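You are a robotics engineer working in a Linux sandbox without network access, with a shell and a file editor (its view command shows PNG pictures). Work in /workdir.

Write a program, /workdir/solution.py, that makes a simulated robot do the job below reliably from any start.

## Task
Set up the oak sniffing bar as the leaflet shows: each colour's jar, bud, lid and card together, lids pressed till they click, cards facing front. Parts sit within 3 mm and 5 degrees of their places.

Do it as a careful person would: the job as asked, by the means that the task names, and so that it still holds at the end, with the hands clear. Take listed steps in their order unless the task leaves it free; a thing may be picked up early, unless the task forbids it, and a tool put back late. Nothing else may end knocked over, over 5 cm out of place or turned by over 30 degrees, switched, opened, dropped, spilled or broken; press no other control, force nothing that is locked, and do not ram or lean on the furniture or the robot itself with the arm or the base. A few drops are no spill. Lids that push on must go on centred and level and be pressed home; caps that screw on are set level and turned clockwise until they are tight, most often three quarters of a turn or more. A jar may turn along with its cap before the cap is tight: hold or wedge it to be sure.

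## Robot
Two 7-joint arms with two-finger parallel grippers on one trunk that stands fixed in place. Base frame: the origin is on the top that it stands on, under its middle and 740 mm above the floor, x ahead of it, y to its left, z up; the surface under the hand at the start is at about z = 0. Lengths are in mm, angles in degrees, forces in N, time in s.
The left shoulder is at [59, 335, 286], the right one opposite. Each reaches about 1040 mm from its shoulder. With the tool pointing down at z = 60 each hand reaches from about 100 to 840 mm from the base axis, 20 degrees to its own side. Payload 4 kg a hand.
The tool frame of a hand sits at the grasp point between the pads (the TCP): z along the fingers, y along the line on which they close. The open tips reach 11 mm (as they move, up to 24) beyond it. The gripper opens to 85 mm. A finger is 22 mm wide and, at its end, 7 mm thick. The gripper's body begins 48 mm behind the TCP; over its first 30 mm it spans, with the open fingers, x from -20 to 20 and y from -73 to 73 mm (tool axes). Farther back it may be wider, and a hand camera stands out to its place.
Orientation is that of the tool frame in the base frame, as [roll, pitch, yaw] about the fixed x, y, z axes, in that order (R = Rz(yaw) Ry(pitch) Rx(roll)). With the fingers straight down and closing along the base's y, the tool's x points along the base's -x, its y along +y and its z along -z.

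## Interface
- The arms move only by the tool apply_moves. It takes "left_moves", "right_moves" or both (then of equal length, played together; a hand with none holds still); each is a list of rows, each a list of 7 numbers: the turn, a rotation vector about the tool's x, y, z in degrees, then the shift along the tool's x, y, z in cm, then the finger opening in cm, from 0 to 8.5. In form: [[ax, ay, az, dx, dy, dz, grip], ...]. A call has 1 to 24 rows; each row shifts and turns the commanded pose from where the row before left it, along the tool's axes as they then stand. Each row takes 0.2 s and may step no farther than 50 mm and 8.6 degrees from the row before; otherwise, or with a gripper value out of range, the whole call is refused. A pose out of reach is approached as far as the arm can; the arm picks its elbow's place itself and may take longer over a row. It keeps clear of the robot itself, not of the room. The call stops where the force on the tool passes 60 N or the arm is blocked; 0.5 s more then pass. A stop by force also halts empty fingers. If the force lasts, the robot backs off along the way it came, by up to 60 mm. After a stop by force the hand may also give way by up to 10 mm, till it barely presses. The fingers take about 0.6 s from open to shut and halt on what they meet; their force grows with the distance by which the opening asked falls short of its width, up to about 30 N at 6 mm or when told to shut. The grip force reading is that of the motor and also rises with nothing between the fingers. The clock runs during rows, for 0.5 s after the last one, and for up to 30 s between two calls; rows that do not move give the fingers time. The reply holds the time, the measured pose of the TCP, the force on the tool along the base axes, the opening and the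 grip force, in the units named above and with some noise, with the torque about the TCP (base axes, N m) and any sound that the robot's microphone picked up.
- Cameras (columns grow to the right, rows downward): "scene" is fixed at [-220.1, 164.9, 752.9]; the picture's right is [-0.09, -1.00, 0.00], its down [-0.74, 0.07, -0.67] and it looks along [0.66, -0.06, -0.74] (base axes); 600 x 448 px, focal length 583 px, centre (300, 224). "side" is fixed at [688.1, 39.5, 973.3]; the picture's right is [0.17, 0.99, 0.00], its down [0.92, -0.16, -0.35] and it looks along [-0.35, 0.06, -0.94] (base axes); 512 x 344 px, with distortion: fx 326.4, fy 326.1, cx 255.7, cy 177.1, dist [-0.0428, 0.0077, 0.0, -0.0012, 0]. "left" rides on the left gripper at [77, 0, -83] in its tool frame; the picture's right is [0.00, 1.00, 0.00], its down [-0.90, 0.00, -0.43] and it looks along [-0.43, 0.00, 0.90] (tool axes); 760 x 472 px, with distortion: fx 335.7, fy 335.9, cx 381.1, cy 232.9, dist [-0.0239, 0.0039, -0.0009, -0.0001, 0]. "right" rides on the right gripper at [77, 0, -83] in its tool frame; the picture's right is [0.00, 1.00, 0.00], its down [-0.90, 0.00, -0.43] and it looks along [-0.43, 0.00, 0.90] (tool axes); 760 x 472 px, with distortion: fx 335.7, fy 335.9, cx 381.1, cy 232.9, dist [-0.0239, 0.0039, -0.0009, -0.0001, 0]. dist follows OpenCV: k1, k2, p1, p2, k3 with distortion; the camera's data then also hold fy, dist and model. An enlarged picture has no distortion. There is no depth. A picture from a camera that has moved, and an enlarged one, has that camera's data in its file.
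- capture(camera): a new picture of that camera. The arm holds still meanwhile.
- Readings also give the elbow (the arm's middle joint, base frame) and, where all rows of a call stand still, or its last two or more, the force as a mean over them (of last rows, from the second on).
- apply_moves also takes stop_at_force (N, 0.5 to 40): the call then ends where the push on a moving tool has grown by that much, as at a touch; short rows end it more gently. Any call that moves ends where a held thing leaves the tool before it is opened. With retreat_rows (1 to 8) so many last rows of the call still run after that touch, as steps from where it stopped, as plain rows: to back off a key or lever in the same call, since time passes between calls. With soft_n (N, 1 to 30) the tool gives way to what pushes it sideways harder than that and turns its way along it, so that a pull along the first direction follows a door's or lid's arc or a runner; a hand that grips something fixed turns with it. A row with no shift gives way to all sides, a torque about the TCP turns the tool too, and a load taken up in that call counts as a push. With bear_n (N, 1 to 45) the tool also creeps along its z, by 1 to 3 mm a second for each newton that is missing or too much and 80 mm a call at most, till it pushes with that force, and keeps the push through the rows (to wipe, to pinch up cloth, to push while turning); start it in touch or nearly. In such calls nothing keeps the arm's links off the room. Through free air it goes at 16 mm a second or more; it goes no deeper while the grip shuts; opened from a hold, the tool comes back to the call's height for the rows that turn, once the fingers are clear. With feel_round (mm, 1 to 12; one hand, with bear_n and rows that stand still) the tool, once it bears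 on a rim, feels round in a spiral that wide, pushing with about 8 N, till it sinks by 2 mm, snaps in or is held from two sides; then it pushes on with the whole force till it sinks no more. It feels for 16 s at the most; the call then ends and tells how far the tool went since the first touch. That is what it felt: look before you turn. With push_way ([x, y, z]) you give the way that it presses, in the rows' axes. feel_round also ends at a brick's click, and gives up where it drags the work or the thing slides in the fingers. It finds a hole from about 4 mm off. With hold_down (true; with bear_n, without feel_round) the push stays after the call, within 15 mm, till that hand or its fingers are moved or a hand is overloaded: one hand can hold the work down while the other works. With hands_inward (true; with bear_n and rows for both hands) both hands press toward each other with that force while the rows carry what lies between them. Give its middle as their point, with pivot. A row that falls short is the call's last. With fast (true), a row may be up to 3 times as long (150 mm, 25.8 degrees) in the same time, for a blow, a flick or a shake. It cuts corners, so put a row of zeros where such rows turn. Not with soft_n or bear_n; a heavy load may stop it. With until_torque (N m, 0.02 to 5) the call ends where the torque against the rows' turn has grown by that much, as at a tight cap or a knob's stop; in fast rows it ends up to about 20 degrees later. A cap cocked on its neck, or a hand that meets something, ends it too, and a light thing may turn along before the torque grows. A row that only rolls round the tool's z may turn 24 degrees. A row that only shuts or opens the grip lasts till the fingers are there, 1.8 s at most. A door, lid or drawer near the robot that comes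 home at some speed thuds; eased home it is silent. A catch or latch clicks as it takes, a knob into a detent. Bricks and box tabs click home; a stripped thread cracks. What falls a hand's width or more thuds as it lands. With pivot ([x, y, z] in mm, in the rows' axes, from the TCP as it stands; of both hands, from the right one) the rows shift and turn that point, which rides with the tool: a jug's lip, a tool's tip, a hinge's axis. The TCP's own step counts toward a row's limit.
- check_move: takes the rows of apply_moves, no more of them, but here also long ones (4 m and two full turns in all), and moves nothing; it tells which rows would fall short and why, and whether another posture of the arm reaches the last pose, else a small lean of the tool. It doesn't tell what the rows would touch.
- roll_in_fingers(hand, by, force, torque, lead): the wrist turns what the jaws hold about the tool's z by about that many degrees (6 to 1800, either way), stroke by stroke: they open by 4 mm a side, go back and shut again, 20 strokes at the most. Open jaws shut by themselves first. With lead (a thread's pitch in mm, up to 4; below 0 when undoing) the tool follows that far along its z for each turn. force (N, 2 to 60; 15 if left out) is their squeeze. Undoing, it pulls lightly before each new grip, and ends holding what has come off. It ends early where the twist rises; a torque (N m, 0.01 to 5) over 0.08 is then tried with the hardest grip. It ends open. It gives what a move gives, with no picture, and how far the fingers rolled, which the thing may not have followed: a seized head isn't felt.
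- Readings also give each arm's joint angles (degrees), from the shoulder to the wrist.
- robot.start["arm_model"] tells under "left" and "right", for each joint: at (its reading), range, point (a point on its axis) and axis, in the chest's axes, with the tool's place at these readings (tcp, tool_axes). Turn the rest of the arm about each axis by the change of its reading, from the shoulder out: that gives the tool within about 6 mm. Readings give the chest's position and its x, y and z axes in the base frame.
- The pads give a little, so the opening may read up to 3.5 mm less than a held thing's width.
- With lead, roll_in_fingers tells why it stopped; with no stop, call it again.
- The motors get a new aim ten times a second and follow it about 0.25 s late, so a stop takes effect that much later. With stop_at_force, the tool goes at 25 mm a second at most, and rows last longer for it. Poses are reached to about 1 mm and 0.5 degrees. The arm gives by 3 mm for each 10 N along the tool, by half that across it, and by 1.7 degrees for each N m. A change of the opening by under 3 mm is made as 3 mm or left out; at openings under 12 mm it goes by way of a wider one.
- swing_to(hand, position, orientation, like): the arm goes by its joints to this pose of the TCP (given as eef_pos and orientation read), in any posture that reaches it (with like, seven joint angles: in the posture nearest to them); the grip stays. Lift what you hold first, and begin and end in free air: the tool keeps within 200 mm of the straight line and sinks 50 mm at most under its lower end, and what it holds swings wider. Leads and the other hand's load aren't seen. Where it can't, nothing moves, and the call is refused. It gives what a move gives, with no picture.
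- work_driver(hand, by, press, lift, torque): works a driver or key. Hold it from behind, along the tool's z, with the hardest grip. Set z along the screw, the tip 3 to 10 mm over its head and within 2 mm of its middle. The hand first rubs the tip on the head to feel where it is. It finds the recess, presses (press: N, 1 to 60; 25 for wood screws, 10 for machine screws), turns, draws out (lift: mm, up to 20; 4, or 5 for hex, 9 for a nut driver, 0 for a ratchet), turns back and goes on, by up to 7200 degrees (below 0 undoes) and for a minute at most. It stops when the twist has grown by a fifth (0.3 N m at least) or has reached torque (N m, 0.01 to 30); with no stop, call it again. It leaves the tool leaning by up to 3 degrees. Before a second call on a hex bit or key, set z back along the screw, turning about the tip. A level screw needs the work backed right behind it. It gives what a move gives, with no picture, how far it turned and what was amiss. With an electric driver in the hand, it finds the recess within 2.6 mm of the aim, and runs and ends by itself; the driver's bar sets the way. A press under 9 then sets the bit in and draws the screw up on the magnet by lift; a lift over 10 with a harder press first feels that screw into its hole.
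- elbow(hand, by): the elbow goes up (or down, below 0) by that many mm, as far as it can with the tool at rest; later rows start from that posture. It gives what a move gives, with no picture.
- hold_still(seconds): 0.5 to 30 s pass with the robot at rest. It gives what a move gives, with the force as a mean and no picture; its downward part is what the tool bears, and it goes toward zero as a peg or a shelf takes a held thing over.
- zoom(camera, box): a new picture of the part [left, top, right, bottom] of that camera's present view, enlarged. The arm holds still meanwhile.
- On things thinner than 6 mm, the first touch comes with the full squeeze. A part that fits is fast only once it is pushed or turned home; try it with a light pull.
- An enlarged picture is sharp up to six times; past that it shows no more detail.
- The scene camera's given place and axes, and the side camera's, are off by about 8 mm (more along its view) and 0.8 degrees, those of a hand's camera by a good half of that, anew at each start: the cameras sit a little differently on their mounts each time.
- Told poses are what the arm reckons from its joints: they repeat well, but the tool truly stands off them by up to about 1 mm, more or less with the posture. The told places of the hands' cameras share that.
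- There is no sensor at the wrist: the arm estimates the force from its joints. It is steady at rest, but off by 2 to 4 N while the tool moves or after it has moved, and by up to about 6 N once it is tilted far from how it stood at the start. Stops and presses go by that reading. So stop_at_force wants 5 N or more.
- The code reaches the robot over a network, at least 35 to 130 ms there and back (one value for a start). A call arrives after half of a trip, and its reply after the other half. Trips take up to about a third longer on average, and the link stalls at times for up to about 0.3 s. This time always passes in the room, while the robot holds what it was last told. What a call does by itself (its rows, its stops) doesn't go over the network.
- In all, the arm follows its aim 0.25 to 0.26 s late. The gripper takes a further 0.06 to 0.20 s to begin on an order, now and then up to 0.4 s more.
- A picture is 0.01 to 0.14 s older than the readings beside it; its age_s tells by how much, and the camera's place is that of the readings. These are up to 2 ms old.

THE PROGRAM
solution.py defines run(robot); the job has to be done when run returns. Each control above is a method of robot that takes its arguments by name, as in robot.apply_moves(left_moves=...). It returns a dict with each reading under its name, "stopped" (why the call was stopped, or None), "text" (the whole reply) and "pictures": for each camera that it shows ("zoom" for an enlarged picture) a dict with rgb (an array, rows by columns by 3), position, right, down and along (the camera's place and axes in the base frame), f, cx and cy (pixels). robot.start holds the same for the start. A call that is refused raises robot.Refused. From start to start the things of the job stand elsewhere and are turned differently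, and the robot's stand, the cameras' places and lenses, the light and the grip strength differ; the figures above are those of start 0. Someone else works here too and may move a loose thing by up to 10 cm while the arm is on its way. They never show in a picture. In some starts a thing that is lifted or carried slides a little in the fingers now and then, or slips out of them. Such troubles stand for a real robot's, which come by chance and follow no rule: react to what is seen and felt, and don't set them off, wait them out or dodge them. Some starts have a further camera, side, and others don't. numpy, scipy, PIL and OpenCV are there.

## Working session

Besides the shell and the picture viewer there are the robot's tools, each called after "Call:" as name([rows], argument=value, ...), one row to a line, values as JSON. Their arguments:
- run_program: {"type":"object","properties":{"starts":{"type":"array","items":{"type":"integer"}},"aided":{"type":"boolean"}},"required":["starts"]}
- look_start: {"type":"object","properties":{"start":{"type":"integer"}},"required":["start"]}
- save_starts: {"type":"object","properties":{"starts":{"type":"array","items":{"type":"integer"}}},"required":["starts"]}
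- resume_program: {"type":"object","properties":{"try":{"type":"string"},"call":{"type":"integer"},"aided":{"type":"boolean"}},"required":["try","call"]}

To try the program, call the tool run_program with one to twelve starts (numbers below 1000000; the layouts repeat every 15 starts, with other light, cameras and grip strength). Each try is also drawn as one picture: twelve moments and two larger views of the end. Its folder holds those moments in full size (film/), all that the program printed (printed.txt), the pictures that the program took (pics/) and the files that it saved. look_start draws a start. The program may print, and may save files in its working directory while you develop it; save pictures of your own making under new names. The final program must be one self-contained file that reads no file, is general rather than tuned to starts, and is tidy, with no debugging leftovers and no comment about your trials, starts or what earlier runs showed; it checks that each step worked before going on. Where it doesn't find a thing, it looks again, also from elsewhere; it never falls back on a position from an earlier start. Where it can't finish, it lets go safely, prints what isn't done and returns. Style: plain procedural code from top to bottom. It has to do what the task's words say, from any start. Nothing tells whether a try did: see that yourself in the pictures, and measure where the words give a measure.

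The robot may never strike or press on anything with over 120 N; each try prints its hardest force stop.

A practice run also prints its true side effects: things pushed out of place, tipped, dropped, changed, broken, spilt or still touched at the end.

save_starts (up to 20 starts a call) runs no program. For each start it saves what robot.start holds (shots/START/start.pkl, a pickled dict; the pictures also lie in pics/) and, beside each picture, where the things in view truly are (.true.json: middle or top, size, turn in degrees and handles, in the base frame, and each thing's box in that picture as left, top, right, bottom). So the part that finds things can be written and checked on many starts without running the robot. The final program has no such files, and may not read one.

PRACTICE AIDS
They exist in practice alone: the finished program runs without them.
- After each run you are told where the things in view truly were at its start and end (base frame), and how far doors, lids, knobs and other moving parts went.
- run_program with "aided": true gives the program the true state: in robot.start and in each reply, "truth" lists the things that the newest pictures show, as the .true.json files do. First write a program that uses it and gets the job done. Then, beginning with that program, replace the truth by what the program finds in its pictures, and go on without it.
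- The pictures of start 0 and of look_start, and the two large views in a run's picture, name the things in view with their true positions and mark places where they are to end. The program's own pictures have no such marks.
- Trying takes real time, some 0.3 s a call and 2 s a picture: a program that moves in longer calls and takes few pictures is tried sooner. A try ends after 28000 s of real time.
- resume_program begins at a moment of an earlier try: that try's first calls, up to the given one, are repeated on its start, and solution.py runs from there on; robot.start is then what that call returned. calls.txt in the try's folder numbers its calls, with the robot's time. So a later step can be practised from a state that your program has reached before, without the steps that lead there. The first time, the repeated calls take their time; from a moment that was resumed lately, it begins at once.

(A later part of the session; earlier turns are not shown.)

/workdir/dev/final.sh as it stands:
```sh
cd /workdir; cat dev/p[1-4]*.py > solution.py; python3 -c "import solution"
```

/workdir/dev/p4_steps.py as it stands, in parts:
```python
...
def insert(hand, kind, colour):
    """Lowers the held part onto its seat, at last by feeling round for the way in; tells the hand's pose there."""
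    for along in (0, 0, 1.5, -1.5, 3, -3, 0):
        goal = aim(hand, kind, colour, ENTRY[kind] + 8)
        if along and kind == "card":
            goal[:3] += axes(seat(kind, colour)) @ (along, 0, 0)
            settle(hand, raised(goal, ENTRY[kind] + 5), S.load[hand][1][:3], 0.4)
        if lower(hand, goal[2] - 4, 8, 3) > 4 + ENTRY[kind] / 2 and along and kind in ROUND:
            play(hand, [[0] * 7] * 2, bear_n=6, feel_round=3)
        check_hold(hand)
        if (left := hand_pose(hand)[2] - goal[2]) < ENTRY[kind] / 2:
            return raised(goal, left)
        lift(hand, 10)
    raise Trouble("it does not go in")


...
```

Call:
run_program(starts=[159,150,151,157], aided=true)

```text
start 159: the program ran to its end; ended at 457 s after 354 calls; force stops 0; side effects: none; picture: runs/122_start159/film.png
truly, at the start (base frame, mm): oak jar bar middle [360.0, -47.0, 14.0], turned -48.0 degrees; green sniffing jar middle [54.0, 110.0, 26.0], turned -51.0 degrees; green bud middle [476.0, -345.0, 14.0], turned 47.0 degrees; green name card middle [560.0, -210.0, 63.0], turned -51.0 degrees; orange sniffing jar middle [179.0, 91.0, 26.0], turned -41.0 degrees; orange bud middle [395.0, -293.0, 14.0], turned 61.0 degrees; orange name card middle [589.0, -186.0, 63.0], turned -51.0 degrees; purple sniffing jar middle [134.0, -54.0, 26.0], turned -52.0 degrees; purple bud middle [436.0, -319.0, 14.0], turned 75.0 degrees; purple name card middle [530.0, -234.0, 63.0], turned -51.0 degrees; green lens lid middle [247.0, 203.0, 8.0], turned -49.0 degrees; orange lens lid middle [123.0, 156.0, 8.0], turned -65.0 degrees; purple lens lid middle [191.0, 319.0, 8.0], turned -23.0 degrees; leaflet middle [550.0, 138.0, 133.0], turned -49.0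 degrees; sample tray middle [435.0, -319.0, 4.0], turned -33.0 degrees; card holder middle [559.0, -211.0, 13.0], turned -51.0 degrees
truly, at the end (base frame, mm): oak jar bar middle [360.0, -47.0, 14.0], turned -48.0 degrees; green sniffing jar middle [54.0, 110.0, 26.0], turned -51.0 degrees; green bud middle [476.0, -345.0, 14.0], turned 47.0 degrees; green name card middle [329.0, 55.0, 72.0], turned -48.0 degrees; orange sniffing jar middle [179.0, 91.0, 26.0], turned -41.0 degrees; orange bud middle [395.0, -293.0, 14.0], turned 61.0 degrees; orange name card middle [392.0, -18.0, 73.0], turned -48.0 degrees; purple sniffing jar middle [134.0, -54.0, 26.0], turned -52.0 degrees; purple bud middle [436.0, -319.0, 14.0], turned 75.0 degrees; purple name card middle [457.0, -89.0, 73.0], turned -48.0 degrees; green lens lid middle [247.0, 203.0, 8.0], turned -49.0 degrees; orange lens lid middle [123.0, 156.0, 8.0], turned -65.0 degrees; purple lens lid middle [191.0, 319.0, 8.0], turned -23.0 degrees; card holder middle [559.0, -210.0, 13.0], turned -50.0 degrees; leaflet middle [550.0, 138.0, 133.0], turned -49.0 degrees; sample tray middle [435.0, -319.0, 4.0], turned -33.0 degrees
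g r want [0. 0. 0.] got [ 0.3 -0.3 -0.8] 0,1,0 y0 t2
o r want [0. 0. 0.] got [ 0.8 -0.5 -0.3] -1,0,0 y0 t0
p r want [0. 0. 0.] got [ 1.  -1.  -0.1] -1,4,-0 y0 t5
g r want [-4.9  0.9  2.5] got [-4.1 -0.1  2. ] -1,1,0 y0 t1
o r want [-8.  -5.1  2.8] got [-7.8 -6.   2.5] -1,0,0 y0 t1
p r want [-1.8 -0.6  2.8] got [-2.  -1.6  2.5] -1,1,0 y0 t1
g r want [-0.8 -6.2 -0.7] got [-1.2 -6.9 -1.4] -1,3,-0 y0 t5
o r want [-5.7 -0.9  1.2] got [-6.1 -2.1  1. ] -0,1,0 y0 t1
p r want [-0.5 -3.8 -0.5] got [-0.8 -4.1 -0.9] 0,2,0 y0 t1

354 457.2

start 150: the program ran to its end; ended at 438 s after 351 calls; force stops 0; side effects: none; picture: runs/122_start150/film.png
truly, at the start (base frame, mm): oak jar bar middle [427.0, 78.0, 14.0], turned -153.0 degrees; green sniffing jar middle [426.0, 439.0, 26.0], turned -171.0 degrees; green bud middle [125.0, 28.0, 14.0], turned -36.0 degrees; green name card middle [247.0, -126.0, 63.0], turned -124.0 degrees; orange sniffing jar middle [540.0, 270.0, 26.0], turned -126.0 degrees; orange bud middle [167.0, 114.0, 14.0], turned -22.0 degrees; orange name card middle [279.0, -147.0, 63.0], turned -124.0 degrees; purple sniffing jar middle [398.0, 336.0, 26.0], turned -161.0 degrees; purple bud middle [146.0, 71.0, 14.0], turned -8.0 degrees; purple name card middle [216.0, -105.0, 63.0], turned -124.0 degrees; green lens lid middle [660.0, 173.0, 8.0], turned -133.0 degrees; orange lens lid middle [514.0, 365.0, 8.0], turned -129.0 degrees; purple lens lid middle [743.0, 212.0, 8.0], turned -165.0 degrees; leaflet middle [572.0, -139.0, 133.0], turned -139.0 degrees; card holder middle [246.0, -125.0, 13.0], turned -124.0 degrees; sample tray middle [146.0, 71.0, 4.0], turned -116.0 degrees
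truly, at the end (base frame, mm): oak jar bar middle [427.0, 78.0, 14.0], turned -153.0 degrees; green sniffing jar middle [426.0, 439.0, 26.0], turned -171.0 degrees; green bud middle [125.0, 28.0, 14.0], turned -36.0 degrees; green name card middle [533.0, 80.0, 72.0], turned -153.0 degrees; orange sniffing jar middle [540.0, 270.0, 26.0], turned -126.0 degrees; orange bud middle [167.0, 114.0, 14.0], turned -22.0 degrees; orange name card middle [447.0, 36.0, 72.0], turned -153.0 degrees; purple sniffing jar middle [398.0, 336.0, 26.0], turned -161.0 degrees; purple bud middle [146.0, 71.0, 14.0], turned -8.0 degrees; purple name card middle [363.0, -7.0, 72.0], turned -153.0 degrees; green lens lid middle [660.0, 173.0, 8.0], turned -133.0 degrees; orange lens lid middle [514.0, 365.0, 8.0], turned -129.0 degrees; purple lens lid middle [743.0, 212.0, 8.0], turned -165.0 degrees; card holder middle [247.0, -126.0, 13.0], turned -124.0 degrees; leaflet middle [572.0, -139.0, 133.0], turned -139.0 degrees; sample tray middle [146.0, 71.0, 4.0], turned -116.0 degrees
g r want [0. 0. 0.] got [-0.  -0.7 -0.2] 1,2,0 y0 t1
o r want [0. 0. 0.] got [ 0.  -0.8 -0.2] -0,4,-0 y0 t5
p r want [0. 0. 0.] got [ 0.4 -1.5 -0.2] 0,1,0 y0 t1
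g r want [ 1.8 -3.   0.4] got [ 1.7 -4.5  0.1] 1,2,0 y0 t1
o r want [ 0.9 -5.4 -2. ] got [ 1.  -6.7 -2.1] 1,5,-0 y0 t5
p r want [ 2.1 -4.5 -2. ] got [ 1.9 -5.8 -2.1] 0,1,0 y0 t1
g r want [ 0.8 -0.8 -1.2] got [ 1.3 -1.7 -1.4] 1,4,-0 y0 t5
o r want [ 3.4 -4.2 -0.6] got [ 4.6 -4.9 -0.8] 1,5,-0 y0 t5
p r want [ 0.5 -2.1  0.5] got [ 0.6 -2.9  0.2] -0,5,-0 y0 t5

351 437.9

start 151: the program ran to its end; ended at 446 s after 366 calls; force stops 0; side effects: none; picture: runs/122_start151/film.png
truly, at the start (base frame, mm): oak jar bar middle [340.0, -18.0, 14.0], turned -20.0 degrees; green sniffing jar middle [48.0, 102.0, 26.0], turned -55.0 degrees; green bud middle [416.0, -390.0, 14.0], turned 56.0 degrees; green name card middle [544.0, -236.0, 63.0], turned -75.0 degrees; orange sniffing jar middle [146.0, 86.0, 26.0], turned -26.0 degrees; orange bud middle [328.0, -351.0, 14.0], turned 70.0 degrees; orange name card middle [580.0, -227.0, 63.0], turned -75.0 degrees; purple sniffing jar middle [130.0, -114.0, 26.0], turned -61.0 degrees; purple bud middle [372.0, -371.0, 14.0], turned 84.0 degrees; purple name card middle [507.0, -246.0, 63.0], turned -75.0 degrees; green lens lid middle [205.0, 165.0, 8.0], turned -62.0 degrees; orange lens lid middle [112.0, 182.0, 8.0], turned -45.0 degrees; purple lens lid middle [184.0, 311.0, 8.0], turned -40.0 degrees; leaflet middle [510.0, 179.0, 133.0], turned -50.0 degrees; card holder middle [542.0, -237.0, 13.0], turned -75.0 degrees; sample tray middle [372.0, -371.0, 4.0], turned -24.0 degrees
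truly, at the end (base frame, mm): oak jar bar middle [340.0, -18.0, 14.0], turned -20.0 degrees; green sniffing jar middle [48.0, 102.0, 26.0], turned -55.0 degrees; green bud middle [416.0, -390.0, 14.0], turned 56.0 degrees; green name card middle [265.0, 55.0, 73.0], turned -20.0 degrees; orange sniffing jar middle [146.0, 86.0, 26.0], turned -26.0 degrees; orange bud middle [328.0, -351.0, 14.0], turned 70.0 degrees; orange name card middle [355.0, 23.0, 73.0], turned -20.0 degrees; purple sniffing jar middle [130.0, -114.0, 26.0], turned -61.0 degrees; purple bud middle [372.0, -371.0, 14.0], turned 84.0 degrees; purple name card middle [445.0, -9.0, 73.0], turned -20.0 degrees; green lens lid middle [205.0, 165.0, 8.0], turned -62.0 degrees; orange lens lid middle [112.0, 182.0, 8.0], turned -45.0 degrees; purple lens lid middle [184.0, 311.0, 8.0], turned -40.0 degrees; leaflet middle [510.0, 179.0, 133.0], turned -50.0 degrees; card holder middle [541.0, -237.0, 13.0], turned -74.0 degrees; sample tray middle [372.0, -371.0, 4.0], turned -24.0 degrees
g r want [0. 0. 0.] got [ 0.4 -1.6 -0.1] -0,4,-1 y0 t5
o r want [0. 0. 0.] got [ 1.3 -1.3 -0.2] 0,2,0 y0 t1
p r want [0. 0. 0.] got [ 0.4 -1.3 -0.1] 1,3,0 y1 t2
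g r want [-5.8 -5.   1.7] got [-6.  -5.4  1.5] -0,4,-1 y0 t5
o r want [ 0.7 -3.7  1. ] got [ 1.8 -5.2  0.7] 0,2,0 y0 t1
p r want [ 8.  -4.9 -2.7] got [ 9.  -7.4 -2.6] 1,5,-1 y0 t5
g r want [ 4.9  0.1 -2.4] got [ 5.1 -1.  -2.6] 1,1,0 y0 t1
o r want [-2.5 -3.8 -0.9] got [-2.7 -5.3 -0.7] 0,2,0 y0 t1
p r want [ 7.7 -2.4 -3.2] got [ 9.1 -5.3 -3.2] -0,2,0 y0 t1

366 446.1

start 157: the program ran to its end; ended at 479 s after 404 calls; force stops 0; side effects: none; picture: runs/122_start157/film.png
truly, at the start (base frame, mm): oak jar bar middle [442.0, 55.0, 14.0], turned -76.0 degrees; green sniffing jar middle [206.0, 356.0, 26.0], turned -114.0 degrees; green bud middle [259.0, -323.0, 14.0], turned -6.0 degrees; green name card middle [500.0, -216.0, 63.0], turned -76.0 degrees; orange sniffing jar middle [403.0, 293.0, 26.0], turned -96.0 degrees; orange bud middle [252.0, -228.0, 14.0], turned 8.0 degrees; orange name card middle [537.0, -207.0, 63.0], turned -76.0 degrees; purple sniffing jar middle [292.0, 244.0, 26.0], turned -84.0 degrees; purple bud middle [255.0, -275.0, 14.0], turned 22.0 degrees; purple name card middle [463.0, -225.0, 63.0], turned -76.0 degrees; green lens lid middle [491.0, 287.0, 8.0], turned -85.0 degrees; orange lens lid middle [348.0, 370.0, 8.0], turned -76.0 degrees; purple lens lid middle [552.0, 377.0, 8.0], turned -113.0 degrees; card holder middle [499.0, -216.0, 13.0], turned -76.0 degrees; leaflet middle [695.0, 92.0, 133.0], turned -87.0 degrees; sample tray middle [255.0, -276.0, 4.0], turned -86.0 degrees
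truly, at the end (base frame, mm): oak jar bar middle [442.0, 55.0, 14.0], turned -76.0 degrees; green sniffing jar middle [206.0, 356.0, 26.0], turned -114.0 degrees; green bud middle [259.0, -323.0, 14.0], turned -6.0 degrees; green name card middle [461.0, 159.0, 73.0], turned -76.0 degrees; orange sniffing jar middle [403.0, 293.0, 26.0], turned -96.0 degrees; orange bud middle [252.0, -228.0, 14.0], turned 8.0 degrees; orange name card middle [484.0, 66.0, 73.0], turned -76.0 degrees; purple sniffing jar middle [292.0, 244.0, 26.0], turned -84.0 degrees; purple bud middle [255.0, -275.0, 14.0], turned 22.0 degrees; purple name card middle [510.0, -27.0, 72.0], turned -76.0 degrees; green lens lid middle [491.0, 287.0, 8.0], turned -85.0 degrees; orange lens lid middle [348.0, 370.0, 8.0], turned -76.0 degrees; purple lens lid middle [552.0, 377.0, 8.0], turned -113.0 degrees; leaflet middle [695.0, 92.0, 133.0], turned -87.0 degrees; card holder middle [500.0, -216.0, 13.0], turned -76.0 degrees; sample tray middle [255.0, -276.0, 4.0], turned -86.0 degrees
g r want [0. 0. 0.] got [ 0.6 -1.4 -0.1] -1,5,-0 y0 t5
o r want [0. 0. 0.] got [ 0.3 -0.2 -0.3] 0,4,-0 y0 t5
p r want [0. 0. 0.] got [ 0.7 -0.4 -0.3] 0,1,0 y0 t2
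g r want [-7.1 -6.6  1.8] got [-7.5 -7.   1.4] 1,1,0 y0 t1
o r want [ 7.8 -5.6 -3.2] got [ 8.6 -7.5 -3.2] -1,1,0 y0 t1
p r want [ 4.5  0.5 -0.8] got [ 5.1 -0.3 -1. ] -0,-2,0 y0 t1
g r want [ 1.9 -0.6 -1.5] got [ 2.5 -1.4 -1.6] -1,1,0 y0 t1
o r want [-1.1 -0.6  1. ] got [-1.  -1.1  0.8] -1,1,0 y0 t1
p r want [-2.  -0.1  1.5] got [-2.2 -0.7  1.2] 0,4,-0 y0 t5

404 479.0
```

```bash
cd /workdir && python3 - <<'E'
def sub(f,a,b):
    t=open(f).read(); assert t.count(a)==1,(f,a,t.count(a)); open(f,'w').write(t.replace(a,b))
sub('dev/p4_steps.py','''    """Lowers the held part onto its seat, at last by feeling round for the way in; tells the hand's pose there."""
''','''    """Lowers the held part onto its seat; tells the hand's pose there.

    After two misses a card is tried farther along its slot, and a round part feels about for the way in.
    """
''')
E
sh dev/final.sh && awk 'length>120' solution.py | wc -l && python3 -m pyflakes solution.py 2>&1 | head; diff dev/sol_120.py solution.py; cp solution.py dev/sol_123.py; mkdir -p dev/old13 && cp dev/p[1-4]*.py dev/old13/
```

```text
0
python3.13: No module named pyflakes
890c890
<     """Measures how the held part sits in the fingers, starting from how it was taken."""
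---
>     """Measures how a jar or a lid sits in the fingers, starting from how it was taken."""
893,898c893,895
<     if kind == "card":
<         place, agreeing = fit([view], kind, colour, place, (2, 0.5, 1.5, 0.5, 0.5, 0.5), (16, 8, 4, 3, 2))
<     else:
<         place = compose(place, pose(0, 0, 0, now[3] - place[3]))
<         place = align(view, kind, colour, place, lattice(np.arange(-6, 6.1, 0.5), (-1, 0, 1), np.arange(-9, 4, 0.5)))
<         place, agreeing = fit([view], kind, colour, place, (3, 1, 3, 0, 0.5, 0))
---
>     place = compose(place, pose(0, 0, 0, now[3] - place[3]))
>     place = align(view, kind, colour, place, lattice(np.arange(-6, 6.1, 0.5), (-1, 0, 1), np.arange(-9, 4, 0.5)))
>     place, agreeing = fit([view], kind, colour, place, (3, 1, 3, 0, 0.5, 0))
1257a1255,1268
> def gauge_card(hand, colour):
>     """Measures how a card sits in the fingers: its height by a touch on the bar, the rest by a picture.
> 
>     This is done in front of its slot, where the edges of the other cards do not run into its own.
>     """
>     touch = compose(compose(seat("card", colour), pose(0, -10, ENTRY["card"])), inverse(S.first_grasp))
>     shift(hand, raised(touch, 24))
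>     slid = lower(hand, touch[2] - 8, 8, 3) - 8
>     lift(hand, 12)
>     rough = raised(compose(hand_pose(hand), S.first_grasp), -slid)
>     place, agreeing = fit([look(hand)], "card", colour, rough, (3, 0.5, 0.3, 0.5, 1, 0.5), (20, 14, 8, 4, 3, 2))
>     S.load[hand] = "card", compose(inverse(hand_pose(hand)), place if agreeing >= AGREEING["card"] else rough)
> 
> 
1260c1271
<     for _ in range(5):
---
>     for count in range(5):
1264c1275
<         if kind != "bud":
---
>         if kind in ROUND:
1265a1277,1278
>         elif kind == "card" and count == 0:
>             gauge_card(hand, colour)
1290,1291c1303,1307
<     """Lowers the held part onto its seat, at last by feeling round for the way in; tells the hand's pose there."""
<     for feel in (False, False, True, True, True):
---
>     """Lowers the held part onto its seat; tells the hand's pose there.
> 
>     After two misses a card is tried farther along its slot, and a round part feels about for the way in.
>     """
>     for along in (0, 0, 1.5, -1.5, 3, -3, 0):
1293c1309,1312
<         if lower(hand, goal[2] - 4, 8, 3) > 4 + ENTRY[kind] / 2 and feel:
---
>         if along and kind == "card":
>             goal[:3] += axes(seat(kind, colour)) @ (along, 0, 0)
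>             settle(hand, raised(goal, ENTRY[kind] + 5), S.load[hand][1][:3], 0.4)
>         if lower(hand, goal[2] - 4, 8, 3) > 4 + ENTRY[kind] / 2 and along and kind in ROUND:
1404c1423
<         if abs(top_offset(view, colour)) < 4.6:
---
>         if abs(top_offset(view, colour)) < 3.9:
```

Call:
run_program(starts=[162,163,164,165,166,167,168,169,170,171,172,173])

```text
start 162: the program ran to its end; ended at 994 s after 729 calls; force stops 0; side effects: none; picture: runs/123_start162/film.png
truly, at the start (base frame, mm): oak jar bar middle [361.0, -114.0, 14.0], turned -36.0 degrees; green sniffing jar middle [79.0, -85.0, 26.0], turned -8.0 degrees; green bud middle [543.0, -400.0, 14.0], turned 29.0 degrees; green name card middle [594.0, -282.0, 63.0], turned -48.0 degrees; orange sniffing jar middle [185.0, 56.0, 26.0], turned -37.0 degrees; orange bud middle [483.0, -325.0, 14.0], turned 43.0 degrees; orange name card middle [623.0, -257.0, 63.0], turned -48.0 degrees; purple sniffing jar middle [154.0, -33.0, 26.0], turned -39.0 degrees; purple bud middle [513.0, -362.0, 14.0], turned 57.0 degrees; purple name card middle [566.0, -307.0, 63.0], turned -48.0 degrees; green lens lid middle [265.0, 129.0, 8.0], turned -40.0 degrees; orange lens lid middle [66.0, 112.0, 8.0], turned -43.0 degrees; purple lens lid middle [134.0, 160.0, 8.0], turned -63.0 degrees; leaflet middle [588.0, 43.0, 133.0], turned -55.0 degrees; sample tray middle [513.0, -363.0, 4.0], turned -51.0 degrees; card holder middle [594.0, -283.0, 13.0], turned -48.0 degrees
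truly, at the end (base frame, mm): oak jar bar middle [361.0, -114.0, 14.0], turned -36.0 degrees; green sniffing jar middle [279.0, -63.0, 41.0], turned 92.0 degrees; green bud middle [279.0, -63.0, 45.0], turned -37.0 degrees; green name card middle [310.0, -22.0, 73.0], turned -36.0 degrees; orange sniffing jar middle [357.0, -119.0, 41.0], turned 92.0 degrees; orange bud middle [356.0, -120.0, 45.0], turned -37.0 degrees; orange name card middle [387.0, -79.0, 73.0], turned -36.0 degrees; purple sniffing jar middle [433.0, -177.0, 41.0], turned 75.0 degrees; purple bud middle [434.0, -178.0, 45.0], turned -37.0 degrees; purple name card middle [463.0, -135.0, 73.0], turned -37.0 degrees; green lens lid middle [279.0, -63.0, 69.0], turned -16.0 degrees; orange lens lid middle [357.0, -119.0, 69.0], turned -53.0 degrees; purple lens lid middle [433.0, -177.0, 69.0], turned 81.0 degrees
Trouble with the green jar: stopped in row 22 (right hand): the held thing left the tool; the commanded pose is now the measured one
Trouble with the green bud: it slips out of the fingers

start 163: the program ran to its end; ended at 964 s after 738 calls; force stops 0; side effects: none; picture: runs/123_start163/film.png
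truly, at the start (base frame, mm): oak jar bar middle [296.0, -48.0, 14.0], turned -46.0 degrees; green sniffing jar middle [-10.0, 119.0, 26.0], turned -48.0 degrees; green bud middle [370.0, -366.0, 14.0], turned 49.0 degrees; green name card middle [643.0, -150.0, 63.0], turned -77.0 degrees; orange sniffing jar middle [154.0, 133.0, 26.0], turned -36.0 degrees; orange bud middle [288.0, -317.0, 14.0], turned 63.0 degrees; orange name card middle [680.0, -141.0, 63.0], turned -77.0 degrees; purple sniffing jar middle [120.0, -36.0, 26.0], turned -35.0 degrees; purple bud middle [329.0, -341.0, 14.0], turned 77.0 degrees; purple name card middle [606.0, -158.0, 63.0], turned -77.0 degrees; green lens lid middle [261.0, 213.0, 8.0], turned -49.0 degrees; orange lens lid middle [73.0, 225.0, 8.0], turned -50.0 degrees; purple lens lid middle [173.0, 267.0, 8.0], turned -31.0 degrees; leaflet middle [462.0, 225.0, 133.0], turned -47.0 degrees; card holder middle [642.0, -150.0, 13.0], turned -77.0 degrees; sample tray middle [329.0, -341.0, 4.0], turned -31.0 degrees
truly, at the end (base frame, mm): oak jar bar middle [296.0, -48.0, 14.0], turned -46.0 degrees; green sniffing jar middle [223.0, 16.0, 41.0], turned -19.0 degrees; green bud middle [223.0, 17.0, 45.0], turned -45.0 degrees; green name card middle [261.0, 52.0, 73.0], turned -46.0 degrees; orange sniffing jar middle [290.0, -53.0, 41.0], turned 162.0 degrees; orange bud middle [291.0, -54.0, 45.0], turned -46.0 degrees; orange name card middle [327.0, -18.0, 73.0], turned -46.0 degrees; purple sniffing jar middle [356.0, -122.0, 41.0], turned -66.0 degrees; purple bud middle [356.0, -123.0, 45.0], turned -46.0 degrees; purple name card middle [393.0, -87.0, 73.0], turned -46.0 degrees; green lens lid middle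 [223.0, 16.0, 69.0], turned -65.0 degrees; orange lens lid middle [290.0, -53.0, 69.0], turned 54.0 degrees; purple lens lid middle [356.0, -122.0, 69.0], turned -153.0 degrees
Trouble with the green bud: it slips out of the fingers

start 164: the program ran to its end; ended at 869 s after 653 calls; force stops 0; side effects: none; picture: runs/123_start164/film.png
truly, at the start (base frame, mm): oak jar bar middle [371.0, -55.0, 14.0], turned -30.0 degrees; green sniffing jar middle [71.0, -68.0, 26.0], turned -7.0 degrees; green bud middle [440.0, -396.0, 14.0], turned 36.0 degrees; green name card middle [592.0, -254.0, 63.0], turned -31.0 degrees; orange sniffing jar middle [188.0, 78.0, 26.0], turned -66.0 degrees; orange bud middle [372.0, -329.0, 14.0], turned 50.0 degrees; orange name card middle [611.0, -222.0, 63.0], turned -31.0 degrees; purple sniffing jar middle [126.0, -13.0, 26.0], turned -45.0 degrees; purple bud middle [406.0, -363.0, 14.0], turned 64.0 degrees; purple name card middle [572.0, -287.0, 63.0], turned -31.0 degrees; green lens lid middle [273.0, 157.0, 8.0], turned -43.0 degrees; orange lens lid middle [60.0, 125.0, 8.0], turned -74.0 degrees; purple lens lid middle [155.0, 179.0, 8.0], turned -69.0 degrees; leaflet middle [567.0, 105.0, 133.0], turned -40.0 degrees; sample tray middle [406.0, -363.0, 4.0], turned -44.0 degrees; card holder middle [591.0, -255.0, 13.0], turned -31.0 degrees
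truly, at the end (base frame, mm): oak jar bar middle [371.0, -55.0, 14.0], turned -30.0 degrees; green sniffing jar middle [283.0, -13.0, 41.0], turned -6.0 degrees; green bud middle [283.0, -14.0, 45.0], turned -29.0 degrees; green name card middle [308.0, 30.0, 73.0], turned -30.0 degrees; orange sniffing jar middle [366.0, -62.0, 41.0], turned 83.0 degrees; orange bud middle [366.0, -62.0, 45.0], turned -30.0 degrees; orange name card middle [393.0, -18.0, 73.0], turned -30.0 degrees; purple sniffing jar middle [450.0, -111.0, 41.0], turned -60.0 degrees; purple bud middle [450.0, -111.0, 45.0], turned -31.0 degrees; purple name card middle [476.0, -66.0, 73.0], turned -30.0 degrees; green lens lid middle [283.0, -13.0, 69.0], turned -73.0 degrees; orange lens lid middle [366.0, -62.0, 69.0], turned -104.0 degrees; purple lens lid middle [450.0, -111.0, 69.0], turned -99.0 degrees
Trouble with the green bud: it slips out of the fingers

start 165: the program ran to its end; ended at 907 s after 716 calls; force stops 0; side effects: none; picture: runs/123_start165/film.png
truly, at the start (base frame, mm): oak jar bar middle [427.0, 78.0, 14.0], turned -153.0 degrees; green sniffing jar middle [426.0, 439.0, 26.0], turned -171.0 degrees; green bud middle [125.0, 28.0, 14.0], turned -36.0 degrees; green name card middle [247.0, -126.0, 63.0], turned -124.0 degrees; orange sniffing jar middle [540.0, 270.0, 26.0], turned -126.0 degrees; orange bud middle [167.0, 114.0, 14.0], turned -22.0 degrees; orange name card middle [279.0, -147.0, 63.0], turned -124.0 degrees; purple sniffing jar middle [398.0, 336.0, 26.0], turned -161.0 degrees; purple bud middle [146.0, 71.0, 14.0], turned -8.0 degrees; purple name card middle [216.0, -105.0, 63.0], turned -124.0 degrees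; green lens lid middle [660.0, 173.0, 8.0], turned -133.0 degrees; orange lens lid middle [514.0, 365.0, 8.0], turned -129.0 degrees; purple lens lid middle [743.0, 212.0, 8.0], turned -165.0 degrees; leaflet middle [572.0, -139.0, 133.0], turned -139.0 degrees; card holder middle [246.0, -125.0, 13.0], turned -124.0 degrees; sample tray middle [146.0, 71.0, 4.0], turned -116.0 degrees
truly, at the end (base frame, mm): oak jar bar middle [427.0, 78.0, 14.0], turned -153.0 degrees; green sniffing jar middle [510.0, 128.0, 41.0], turned 115.0 degrees; green bud middle [509.0, 128.0, 45.0], turned -153.0 degrees; green name card middle [532.0, 82.0, 73.0], turned -153.0 degrees; orange sniffing jar middle [424.0, 85.0, 41.0], turned -155.0 degrees; orange bud middle [424.0, 86.0, 45.0], turned -153.0 degrees; orange name card middle [447.0, 39.0, 73.0], turned -153.0 degrees; purple sniffing jar middle [339.0, 41.0, 41.0], turned 30.0 degrees; purple bud middle [337.0, 42.0, 45.0], turned -153.0 degrees; purple name card middle [360.0, -5.0, 73.0], turned -153.0 degrees; green lens lid middle [510.0, 128.0, 69.0], turned -167.0 degrees; orange lens lid middle [424.0, 85.0, 69.0], turned -103.0 degrees; purple lens lid middle [339.0, 41.0, 69.0], turned -121.0 degrees

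start 166: the program ran to its end; ended at 966 s after 698 calls; force stops 0; side effects: none; picture: runs/123_start166/film.png
truly, at the start (base frame, mm): oak jar bar middle [340.0, -18.0, 14.0], turned -20.0 degrees; green sniffing jar middle [48.0, 102.0, 26.0], turned -55.0 degrees; green bud middle [416.0, -390.0, 14.0], turned 56.0 degrees; green name card middle [544.0, -236.0, 63.0], turned -75.0 degrees; orange sniffing jar middle [146.0, 86.0, 26.0], turned -26.0 degrees; orange bud middle [328.0, -351.0, 14.0], turned 70.0 degrees; orange name card middle [580.0, -227.0, 63.0], turned -75.0 degrees; purple sniffing jar middle [130.0, -114.0, 26.0], turned -61.0 degrees; purple bud middle [372.0, -371.0, 14.0], turned 84.0 degrees; purple name card middle [507.0, -246.0, 63.0], turned -75.0 degrees; green lens lid middle [205.0, 165.0, 8.0], turned -62.0 degrees; orange lens lid middle [112.0, 182.0, 8.0], turned -45.0 degrees; purple lens lid middle [184.0, 311.0, 8.0], turned -40.0 degrees; leaflet middle [510.0, 179.0, 133.0], turned -50.0 degrees; card holder middle [542.0, -237.0, 13.0], turned -75.0 degrees; sample tray middle [372.0, -371.0, 4.0], turned -24.0 degrees
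truly, at the end (base frame, mm): oak jar bar middle [340.0, -18.0, 14.0], turned -20.0 degrees; green sniffing jar middle [247.0, 7.0, 41.0], turned -30.0 degrees; green bud middle [247.0, 6.0, 45.0], turned -20.0 degrees; green name card middle [265.0, 55.0, 73.0], turned -20.0 degrees; orange sniffing jar middle [338.0, -25.0, 41.0], turned -135.0 degrees; orange bud middle [338.0, -26.0, 45.0], turned -19.0 degrees; orange name card middle [356.0, 23.0, 73.0], turned -20.0 degrees; purple sniffing jar middle [429.0, -57.0, 41.0], turned -79.0 degrees; purple bud middle [429.0, -57.0, 45.0], turned -20.0 degrees; purple name card middle [445.0, -8.0, 73.0], turned -20.0 degrees; green lens lid middle [247.0, 7.0, 69.0], turned -51.0 degrees; orange lens lid middle [338.0, -25.0, 69.0], turned -79.0 degrees; purple lens lid middle [429.0, -57.0, 69.0], turned 65.0 degrees
Trouble with the green jar: it is not where it was
Trouble with the green bud: it slips out of the fingers

start 167: the program ran to its end; ended at 781 s after 590 calls; force stops 0; side effects: none; picture: runs/123_start167/film.png
truly, at the start (base frame, mm): oak jar bar middle [354.0, -40.0, 14.0], turned -24.0 degrees; green sniffing jar middle [17.0, 147.0, 26.0], turned -73.0 degrees; green bud middle [490.0, -410.0, 14.0], turned -3.0 degrees; green name card middle [572.0, -171.0, 63.0], turned -51.0 degrees; orange sniffing jar middle [135.0, 88.0, 26.0], turned -44.0 degrees; orange bud middle [477.0, -315.0, 14.0], turned 11.0 degrees; orange name card middle [601.0, -147.0, 63.0], turned -51.0 degrees; purple sniffing jar middle [86.0, -65.0, 26.0], turned -77.0 degrees; purple bud middle [483.0, -362.0, 14.0], turned 25.0 degrees; purple name card middle [542.0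, -195.0, 63.0], turned -51.0 degrees; green lens lid middle [215.0, 190.0, 8.0], turned -72.0 degrees; orange lens lid middle [93.0, 190.0, 8.0], turned -38.0 degrees; purple lens lid middle [294.0, 261.0, 8.0], turned -67.0 degrees; leaflet middle [554.0, 116.0, 133.0], turned -44.0 degrees; sample tray middle [483.0, -362.0, 4.0], turned -83.0 degrees; card holder middle [571.0, -172.0, 13.0], turned -51.0 degrees
truly, at the end (base frame, mm): oak jar bar middle [354.0, -40.0, 14.0], turned -24.0 degrees; green sniffing jar middle [263.0, -8.0, 41.0], turned -98.0 degrees; green bud middle [264.0, -9.0, 45.0], turned -25.0 degrees; green name card middle [285.0, 39.0, 73.0], turned -24.0 degrees; orange sniffing jar middle [351.0, -47.0, 41.0], turned 142.0 degrees; orange bud middle [352.0, -48.0, 45.0], turned -24.0 degrees; orange name card middle [372.0, 0.0, 73.0], turned -24.0 degrees; purple sniffing jar middle [439.0, -87.0, 41.0], turned -27.0 degrees; purple bud middle [438.0, -89.0, 45.0], turned -24.0 degrees; purple name card middle [460.0, -41.0, 73.0], turned -24.0 degrees; green lens lid middle [263.0, -8.0, 69.0], turned -82.0 degrees; orange lens lid middle [351.0, -47.0, 69.0], turned -62.0 degrees; purple lens lid middle [439.0, -87.0, 69.0], turned -74.0 degrees
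Trouble with the green bud: it slips out of the fingers

start 168: the program ran to its end; ended at 4026 s after 2554 calls; force stops 0; side effects: none; picture: runs/123_start168/film.png
truly, at the start (base frame, mm): oak jar bar middle [302.0, -53.0, 14.0], turned -64.0 degrees; green sniffing jar middle [-6.0, 116.0, 26.0], turned -29.0 degrees; green bud middle [336.0, -415.0, 14.0], turned 14.0 degrees; green name card middle [528.0, -175.0, 63.0], turned -9.0 degrees; orange sniffing jar middle [136.0, 130.0, 26.0], turned -39.0 degrees; orange bud middle [297.0, -327.0, 14.0], turned 28.0 degrees; orange name card middle [534.0, -138.0, 63.0], turned -9.0 degrees; purple sniffing jar middle [93.0, -53.0, 26.0], turned -45.0 degrees; purple bud middle [316.0, -371.0, 14.0], turned 42.0 degrees; purple name card middle [522.0, -213.0, 63.0], turned -9.0 degrees; green lens lid middle [297.0, 169.0, 8.0], turned -51.0 degrees; orange lens lid middle [53.0, 188.0, 8.0], turned -53.0 degrees; purple lens lid middle [150.0, 260.0, 8.0], turned -56.0 degrees; leaflet middle [509.0, 195.0, 133.0], turned -49.0 degrees; card holder middle [528.0, -177.0, 13.0], turned -9.0 degrees; sample tray middle [316.0, -371.0, 4.0], turned -66.0 degrees
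truly, at the end (base frame, mm): oak jar bar middle [302.0, -53.0, 14.0], turned -64.0 degrees; green sniffing jar middle [253.0, 30.0, 41.0], turned -5.0 degrees; green bud middle [252.0, 29.0, 45.0], turned -63.0 degrees; green name card middle [298.0, 52.0, 73.0], turned -64.0 degrees; orange sniffing jar middle [137.0, 130.0, 26.0], turned -34.0 degrees; orange bud middle [297.0, -327.0, 14.0], turned 28.0 degrees; orange name card middle [341.0, -35.0, 73.0], turned -64.0 degrees; purple sniffing jar middle [338.0, -142.0, 41.0], turned 72.0 degrees; purple bud middle [338.0, -142.0, 45.0], turned -62.0 degrees; purple name card middle [384.0, -119.0, 73.0], turned -64.0 degrees; green lens lid middle [253.0, 30.0, 69.0], turned -114.0 degrees; orange lens lid middle [53.0, 188.0, 8.0], turned -53.0 degrees; purple lens lid middle [338.0, -142.0, 69.0], turned -80.0 degrees
Trouble with the orange jar: the hand lost its load or was stopped on its way up
Trouble with the orange jar: it is not where it was
Trouble with the orange jar: it is not where it was
Trouble with the orange jar: it is not where it was
Trouble with the orange jar: it is not where it was
Trouble with the orange jar: it is not where it was
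Trouble with the orange jar: it is not where it was
Trouble with the orange jar: it is not where it was
Trouble with the orange jar: it is not where it was
Trouble with the orange jar: it is not where it was
Trouble with the orange jar: it is not where it was
Trouble with the orange jar: it is not where it was
Trouble with the orange jar: it is not where it was
Trouble with the orange jar: it is not where it was
Trouble with the orange jar: it is not where it was
Trouble with the orange jar: it is not where it was
Trouble with the orange jar: the arm fell short of its goal
Trouble with the orange jar: it is not where it was
Trouble with the orange jar: it is not where it was
Trouble with the orange jar: it is not where it was
Trouble with the orange jar: it is not where it was
Trouble with the orange jar: it is not where it was
Trouble with the orange jar: the arm fell short of its goal
Trouble with the orange jar: it is not where it was
Trouble with the green card: the hand lost its load or was stopped on its way up
Not done: the orange jar is not set in
Not done: the orange bud is not set in
Not done: the orange lid is not set in

start 169: the program ran to its end; ended at 1054 s after 777 calls; force stops 0; side effects: none; picture: runs/123_start169/film.png
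truly, at the start (base frame, mm): oak jar bar middle [343.0, -86.0, 14.0], turned -39.0 degrees; green sniffing jar middle [40.0, 129.0, 26.0], turned -5.0 degrees; green bud middle [453.0, -451.0, 14.0], turned 39.0 degrees; green name card middle [514.0, -233.0, 63.0], turned -52.0 degrees; orange sniffing jar middle [195.0, 110.0, 26.0], turned -53.0 degrees; orange bud middle [381.0, -388.0, 14.0], turned 53.0 degrees; orange name card middle [544.0, -210.0, 63.0], turned -52.0 degrees; purple sniffing jar middle [109.0, 2.0, 26.0], turned -68.0 degrees; purple bud middle [417.0, -420.0, 14.0], turned 67.0 degrees; purple name card middle [484.0, -256.0, 63.0], turned -52.0 degrees; green lens lid middle [299.0, 180.0, 8.0], turned -68.0 degrees; orange lens lid middle [129.0, 158.0, 8.0], turned -45.0 degrees; purple lens lid middle [181.0, 226.0, 8.0], turned -70.0 degrees; leaflet middle [602.0, 49.0, 133.0], turned -53.0 degrees; card holder middle [513.0, -234.0, 13.0], turned -52.0 degrees; sample tray middle [417.0, -420.0, 4.0], turned -41.0 degrees
truly, at the end (base frame, mm): oak jar bar middle [343.0, -86.0, 14.0], turned -39.0 degrees; green sniffing jar middle [264.0, -32.0, 41.0], turned -72.0 degrees; green bud middle [264.0, -34.0, 45.0], turned -39.0 degrees; green name card middle [295.0, 8.0, 73.0], turned -39.0 degrees; orange sniffing jar middle [339.0, -92.0, 41.0], turned -75.0 degrees; orange bud middle [338.0, -91.0, 45.0], turned -38.0 degrees; orange name card middle [371.0, -53.0, 73.0], turned -39.0 degrees; purple sniffing jar middle [414.0, -152.0, 41.0], turned 77.0 degrees; purple bud middle [413.0, -152.0, 45.0], turned -39.0 degrees; purple name card middle [445.0, -112.0, 73.0], turned -39.0 degrees; green lens lid middle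 [264.0, -32.0, 69.0], turned 133.0 degrees; orange lens lid middle [339.0, -92.0, 69.0], turned 8.0 degrees; purple lens lid middle [414.0, -152.0, 69.0], turned -49.0 degrees
Trouble with the green bud: it slips out of the fingers
Trouble with the orange lid: stopped in row 7 (right hand): the held thing left the tool; the commanded pose is now the measured one

start 170: the program ran to its end; ended at 863 s after 651 calls; force stops 0; side effects: none; picture: runs/123_start170/film.png
truly, at the start (base frame, mm): oak jar bar middle [322.0, -47.0, 14.0], turned -56.0 degrees; green sniffing jar middle [20.0, 129.0, 26.0], turned -65.0 degrees; green bud middle [326.0, -326.0, 14.0], turned 74.0 degrees; green name card middle [527.0, -223.0, 63.0], turned -58.0 degrees; orange sniffing jar middle [172.0, 96.0, 26.0], turned -53.0 degrees; orange bud middle [231.0, -316.0, 14.0], turned 88.0 degrees; orange name card middle [560.0, -203.0, 63.0], turned -58.0 degrees; purple sniffing jar middle [72.0, -127.0, 26.0], turned -48.0 degrees; purple bud middle [279.0, -321.0, 14.0], turned 102.0 degrees; purple name card middle [495.0, -244.0, 63.0], turned -58.0 degrees; green lens lid middle [258.0, 179.0, 8.0], turned -44.0 degrees; orange lens lid middle [86.0, 202.0, 8.0], turned -66.0 degrees; purple lens lid middle [178.0, 244.0, 8.0], turned -28.0 degrees; leaflet middle [606.0, 100.0, 133.0], turned -47.0 degrees; card holder middle [526.0, -224.0, 13.0], turned -58.0 degrees; sample tray middle [279.0, -321.0, 4.0], turned -6.0 degrees
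truly, at the end (base frame, mm): oak jar bar middle [322.0, -47.0, 14.0], turned -56.0 degrees; green sniffing jar middle [262.0, 27.0, 41.0], turned -60.0 degrees; green bud middle [261.0, 27.0, 45.0], turned -57.0 degrees; green name card middle [303.0, 56.0, 73.0], turned -55.0 degrees; orange sniffing jar middle [316.0, -51.0, 41.0], turned -158.0 degrees; orange bud middle [315.0, -49.0, 45.0], turned -57.0 degrees; orange name card middle [357.0, -23.0, 73.0], turned -55.0 degrees; purple sniffing jar middle [369.0, -131.0, 41.0], turned -133.0 degrees; purple bud middle [370.0, -130.0, 45.0], turned -58.0 degrees; purple name card middle [412.0, -101.0, 73.0], turned -56.0 degrees; green lens lid middle [262.0, 27.0, 69.0], turned -74.0 degrees; orange lens lid middle [316.0, -51.0, 69.0], turned -120.0 degrees; purple lens lid middle [369.0, -131.0, 69.0], turned -83.0 degrees

start 171: the program ran to its end; ended at 878 s after 662 calls; force stops 0; side effects: none; picture: runs/123_start171/film.png
truly, at the start (base frame, mm): oak jar bar middle [342.0, -66.0, 14.0], turned -50.0 degrees; green sniffing jar middle [16.0, 133.0, 26.0], turned -60.0 degrees; green bud middle [423.0, -354.0, 14.0], turned 38.0 degrees; green name card middle [567.0, -270.0, 63.0], turned -58.0 degrees; orange sniffing jar middle [141.0, 97.0, 26.0], turned -78.0 degrees; orange bud middle [352.0, -290.0, 14.0], turned 52.0 degrees; orange name card middle [599.0, -249.0, 63.0], turned -58.0 degrees; purple sniffing jar middle [77.0, -125.0, 26.0], turned -6.0 degrees; purple bud middle [387.0, -322.0, 14.0], turned 66.0 degrees; purple name card middle [535.0, -290.0, 63.0], turned -58.0 degrees; green lens lid middle [303.0, 240.0, 8.0], turned -63.0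 degrees; orange lens lid middle [213.0, 181.0, 8.0], turned -69.0 degrees; purple lens lid middle [182.0, 319.0, 8.0], turned -29.0 degrees; leaflet middle [550.0, 85.0, 133.0], turned -36.0 degrees; sample tray middle [387.0, -322.0, 4.0], turned -42.0 degrees; card holder middle [566.0, -270.0, 13.0], turned -58.0 degrees
truly, at the end (base frame, mm): oak jar bar middle [342.0, -66.0, 14.0], turned -50.0 degrees; green sniffing jar middle [274.0, 2.0, 41.0], turned 175.0 degrees; green bud middle [274.0, 1.0, 45.0], turned -51.0 degrees; green name card middle [313.0, 35.0, 73.0], turned -50.0 degrees; orange sniffing jar middle [335.0, -71.0, 41.0], turned 111.0 degrees; orange bud middle [334.0, -72.0, 45.0], turned -49.0 degrees; orange name card middle [374.0, -38.0, 73.0], turned -50.0 degrees; purple sniffing jar middle [397.0, -144.0, 41.0], turned -27.0 degrees; purple bud middle [397.0, -146.0, 45.0], turned -50.0 degrees; purple name card middle [437.0, -112.0, 73.0], turned -50.0 degrees; green lens lid middle [274.0, 2.0, 69.0], turned -113.0 degrees; orange lens lid middle [335.0, -71.0, 69.0], turned -119.0 degrees; purple lens lid middle [397.0, -144.0, 69.0], turned -49.0 degrees

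start 172: the program ran to its end; ended at 4857 s after 10369 calls; force stops 0; side effects: none; picture: runs/123_start172/film.png
truly, at the start (base frame, mm): oak jar bar middle [442.0, 55.0, 14.0], turned -76.0 degrees; green sniffing jar middle [206.0, 356.0, 26.0], turned -114.0 degrees; green bud middle [259.0, -323.0, 14.0], turned -6.0 degrees; green name card middle [500.0, -216.0, 63.0], turned -76.0 degrees; orange sniffing jar middle [403.0, 293.0, 26.0], turned -96.0 degrees; orange bud middle [252.0, -228.0, 14.0], turned 8.0 degrees; orange name card middle [537.0, -207.0, 63.0], turned -76.0 degrees; purple sniffing jar middle [292.0, 244.0, 26.0], turned -84.0 degrees; purple bud middle [255.0, -275.0, 14.0], turned 22.0 degrees; purple name card middle [463.0, -225.0, 63.0], turned -76.0 degrees; green lens lid middle [491.0, 287.0, 8.0], turned -85.0 degrees; orange lens lid middle [348.0, 370.0, 8.0], turned -76.0 degrees; purple lens lid middle [552.0, 377.0, 8.0], turned -113.0 degrees; card holder middle [499.0, -216.0, 13.0], turned -76.0 degrees; leaflet middle [695.0, 92.0, 133.0], turned -87.0 degrees; sample tray middle [255.0, -276.0, 4.0], turned -86.0 degrees
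truly, at the end (base frame, mm): oak jar bar middle [442.0, 55.0, 14.0], turned -76.0 degrees; green sniffing jar middle [411.0, 147.0, 41.0], turned -131.0 degrees; green bud middle [411.0, 146.0, 45.0], turned -77.0 degrees; green name card middle [461.0, 159.0, 73.0], turned -76.0 degrees; orange sniffing jar middle [434.0, 53.0, 41.0], turned -144.0 degrees; orange bud middle [433.0, 53.0, 45.0], turned -75.0 degrees; orange name card middle [484.0, 65.0, 73.0], turned -76.0 degrees; purple sniffing jar middle [457.0, -41.0, 41.0], turned 65.0 degrees; purple bud middle [456.0, -41.0, 45.0], turned -75.0 degrees; purple name card middle [507.0, -27.0, 73.0], turned -76.0 degrees; green lens lid middle [411.0, 147.0, 69.0], turned -146.0 degrees; orange lens lid middle [434.0, 53.0, 69.0], turned -127.0 degrees; purple lens lid middle [521.0, 391.0, 8.0], turned -116.0 degrees; stock carton middle [400.0, -670.0, 45.0], turned -93.0 degrees
Trouble with the purple lid: no hand finds a clear way there
Trouble with the purple lid: no hand finds a clear way there
Trouble with the purple lid: no hand finds a clear way there
Trouble with the purple lid: no hand finds a clear way there
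Trouble with the purple lid: no hand finds a clear way there
Trouble with the purple lid: no hand finds a clear way there
Trouble with the purple lid: no hand finds a clear way there
Trouble with the purple lid: no hand finds a clear way there
Trouble with the purple lid: no hand finds a clear way there
Trouble with the purple lid: no hand finds a clear way there
Trouble with the purple lid: no hand finds a clear way there
Trouble with the purple lid: it has slipped out of the fingers
Trouble with the purple lid: no hand finds a clear way there
Trouble with the purple lid: no hand finds a clear way there
Trouble with the purple lid: no hand finds a clear way there
Trouble with the purple lid: no hand finds a clear way there
Trouble with the purple lid: no hand finds a clear way there
Trouble with the purple lid: no hand finds a clear way there
Trouble with the purple lid: no hand finds a clear way there
Trouble with the purple lid: no hand finds a clear way there
Trouble with the purple lid: no hand finds a clear way there
Trouble with the purple lid: no hand finds a clear way there
Trouble with the purple lid: no hand finds a clear way there
Trouble with the purple lid: no hand finds a clear way there
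Not done: the purple lid is not set in

start 173: the program ran to its end; ended at 827 s after 619 calls; force stops 0; side effects: none; picture: runs/123_start173/film.png
truly, at the start (base frame, mm): oak jar bar middle [292.0, -77.0, 14.0], turned -37.0 degrees; green sniffing jar middle [2.0, 148.0, 26.0], turned -65.0 degrees; green bud middle [388.0, -388.0, 14.0], turned 32.0 degrees; green name card middle [525.0, -196.0, 63.0], turned -51.0 degrees; orange sniffing jar middle [144.0, 124.0, 26.0], turned -32.0 degrees; orange bud middle [324.0, -317.0, 14.0], turned 46.0 degrees; orange name card middle [554.0, -172.0, 63.0], turned -51.0 degrees; purple sniffing jar middle [37.0, -88.0, 26.0], turned -38.0 degrees; purple bud middle [356.0, -353.0, 14.0], turned 60.0 degrees; purple name card middle [495.0, -219.0, 63.0], turned -51.0 degrees; green lens lid middle [234.0, 192.0, 8.0], turned -53.0 degrees; orange lens lid middle [64.0, 91.0, 8.0], turned -52.0 degrees; purple lens lid middle [75.0, 203.0, 8.0], turned -27.0 degrees; leaflet middle [520.0, 172.0, 133.0], turned -51.0 degrees; sample tray middle [356.0, -353.0, 4.0], turned -48.0 degrees; card holder middle [524.0, -196.0, 13.0], turned -51.0 degrees
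truly, at the end (base frame, mm): oak jar bar middle [292.0, -77.0, 14.0], turned -37.0 degrees; green sniffing jar middle [210.0, -26.0, 41.0], turned -176.0 degrees; green bud middle [210.0, -27.0, 45.0], turned -38.0 degrees; green name card middle [241.0, 15.0, 73.0], turned -37.0 degrees; orange sniffing jar middle [288.0, -83.0, 41.0], turned 171.0 degrees; orange bud middle [287.0, -85.0, 45.0], turned -36.0 degrees; orange name card middle [319.0, -42.0, 73.0], turned -37.0 degrees; purple sniffing jar middle [364.0, -140.0, 41.0], turned 58.0 degrees; purple bud middle [365.0, -141.0, 45.0], turned -37.0 degrees; purple name card middle [394.0, -100.0, 73.0], turned -37.0 degrees; green lens lid middle [210.0, -26.0, 69.0], turned -60.0 degrees; orange lens lid middle [288.0, -83.0, 69.0], turned -29.0 degrees; purple lens lid middle [364.0, -140.0, 69.0], turned -34.0 degrees
```

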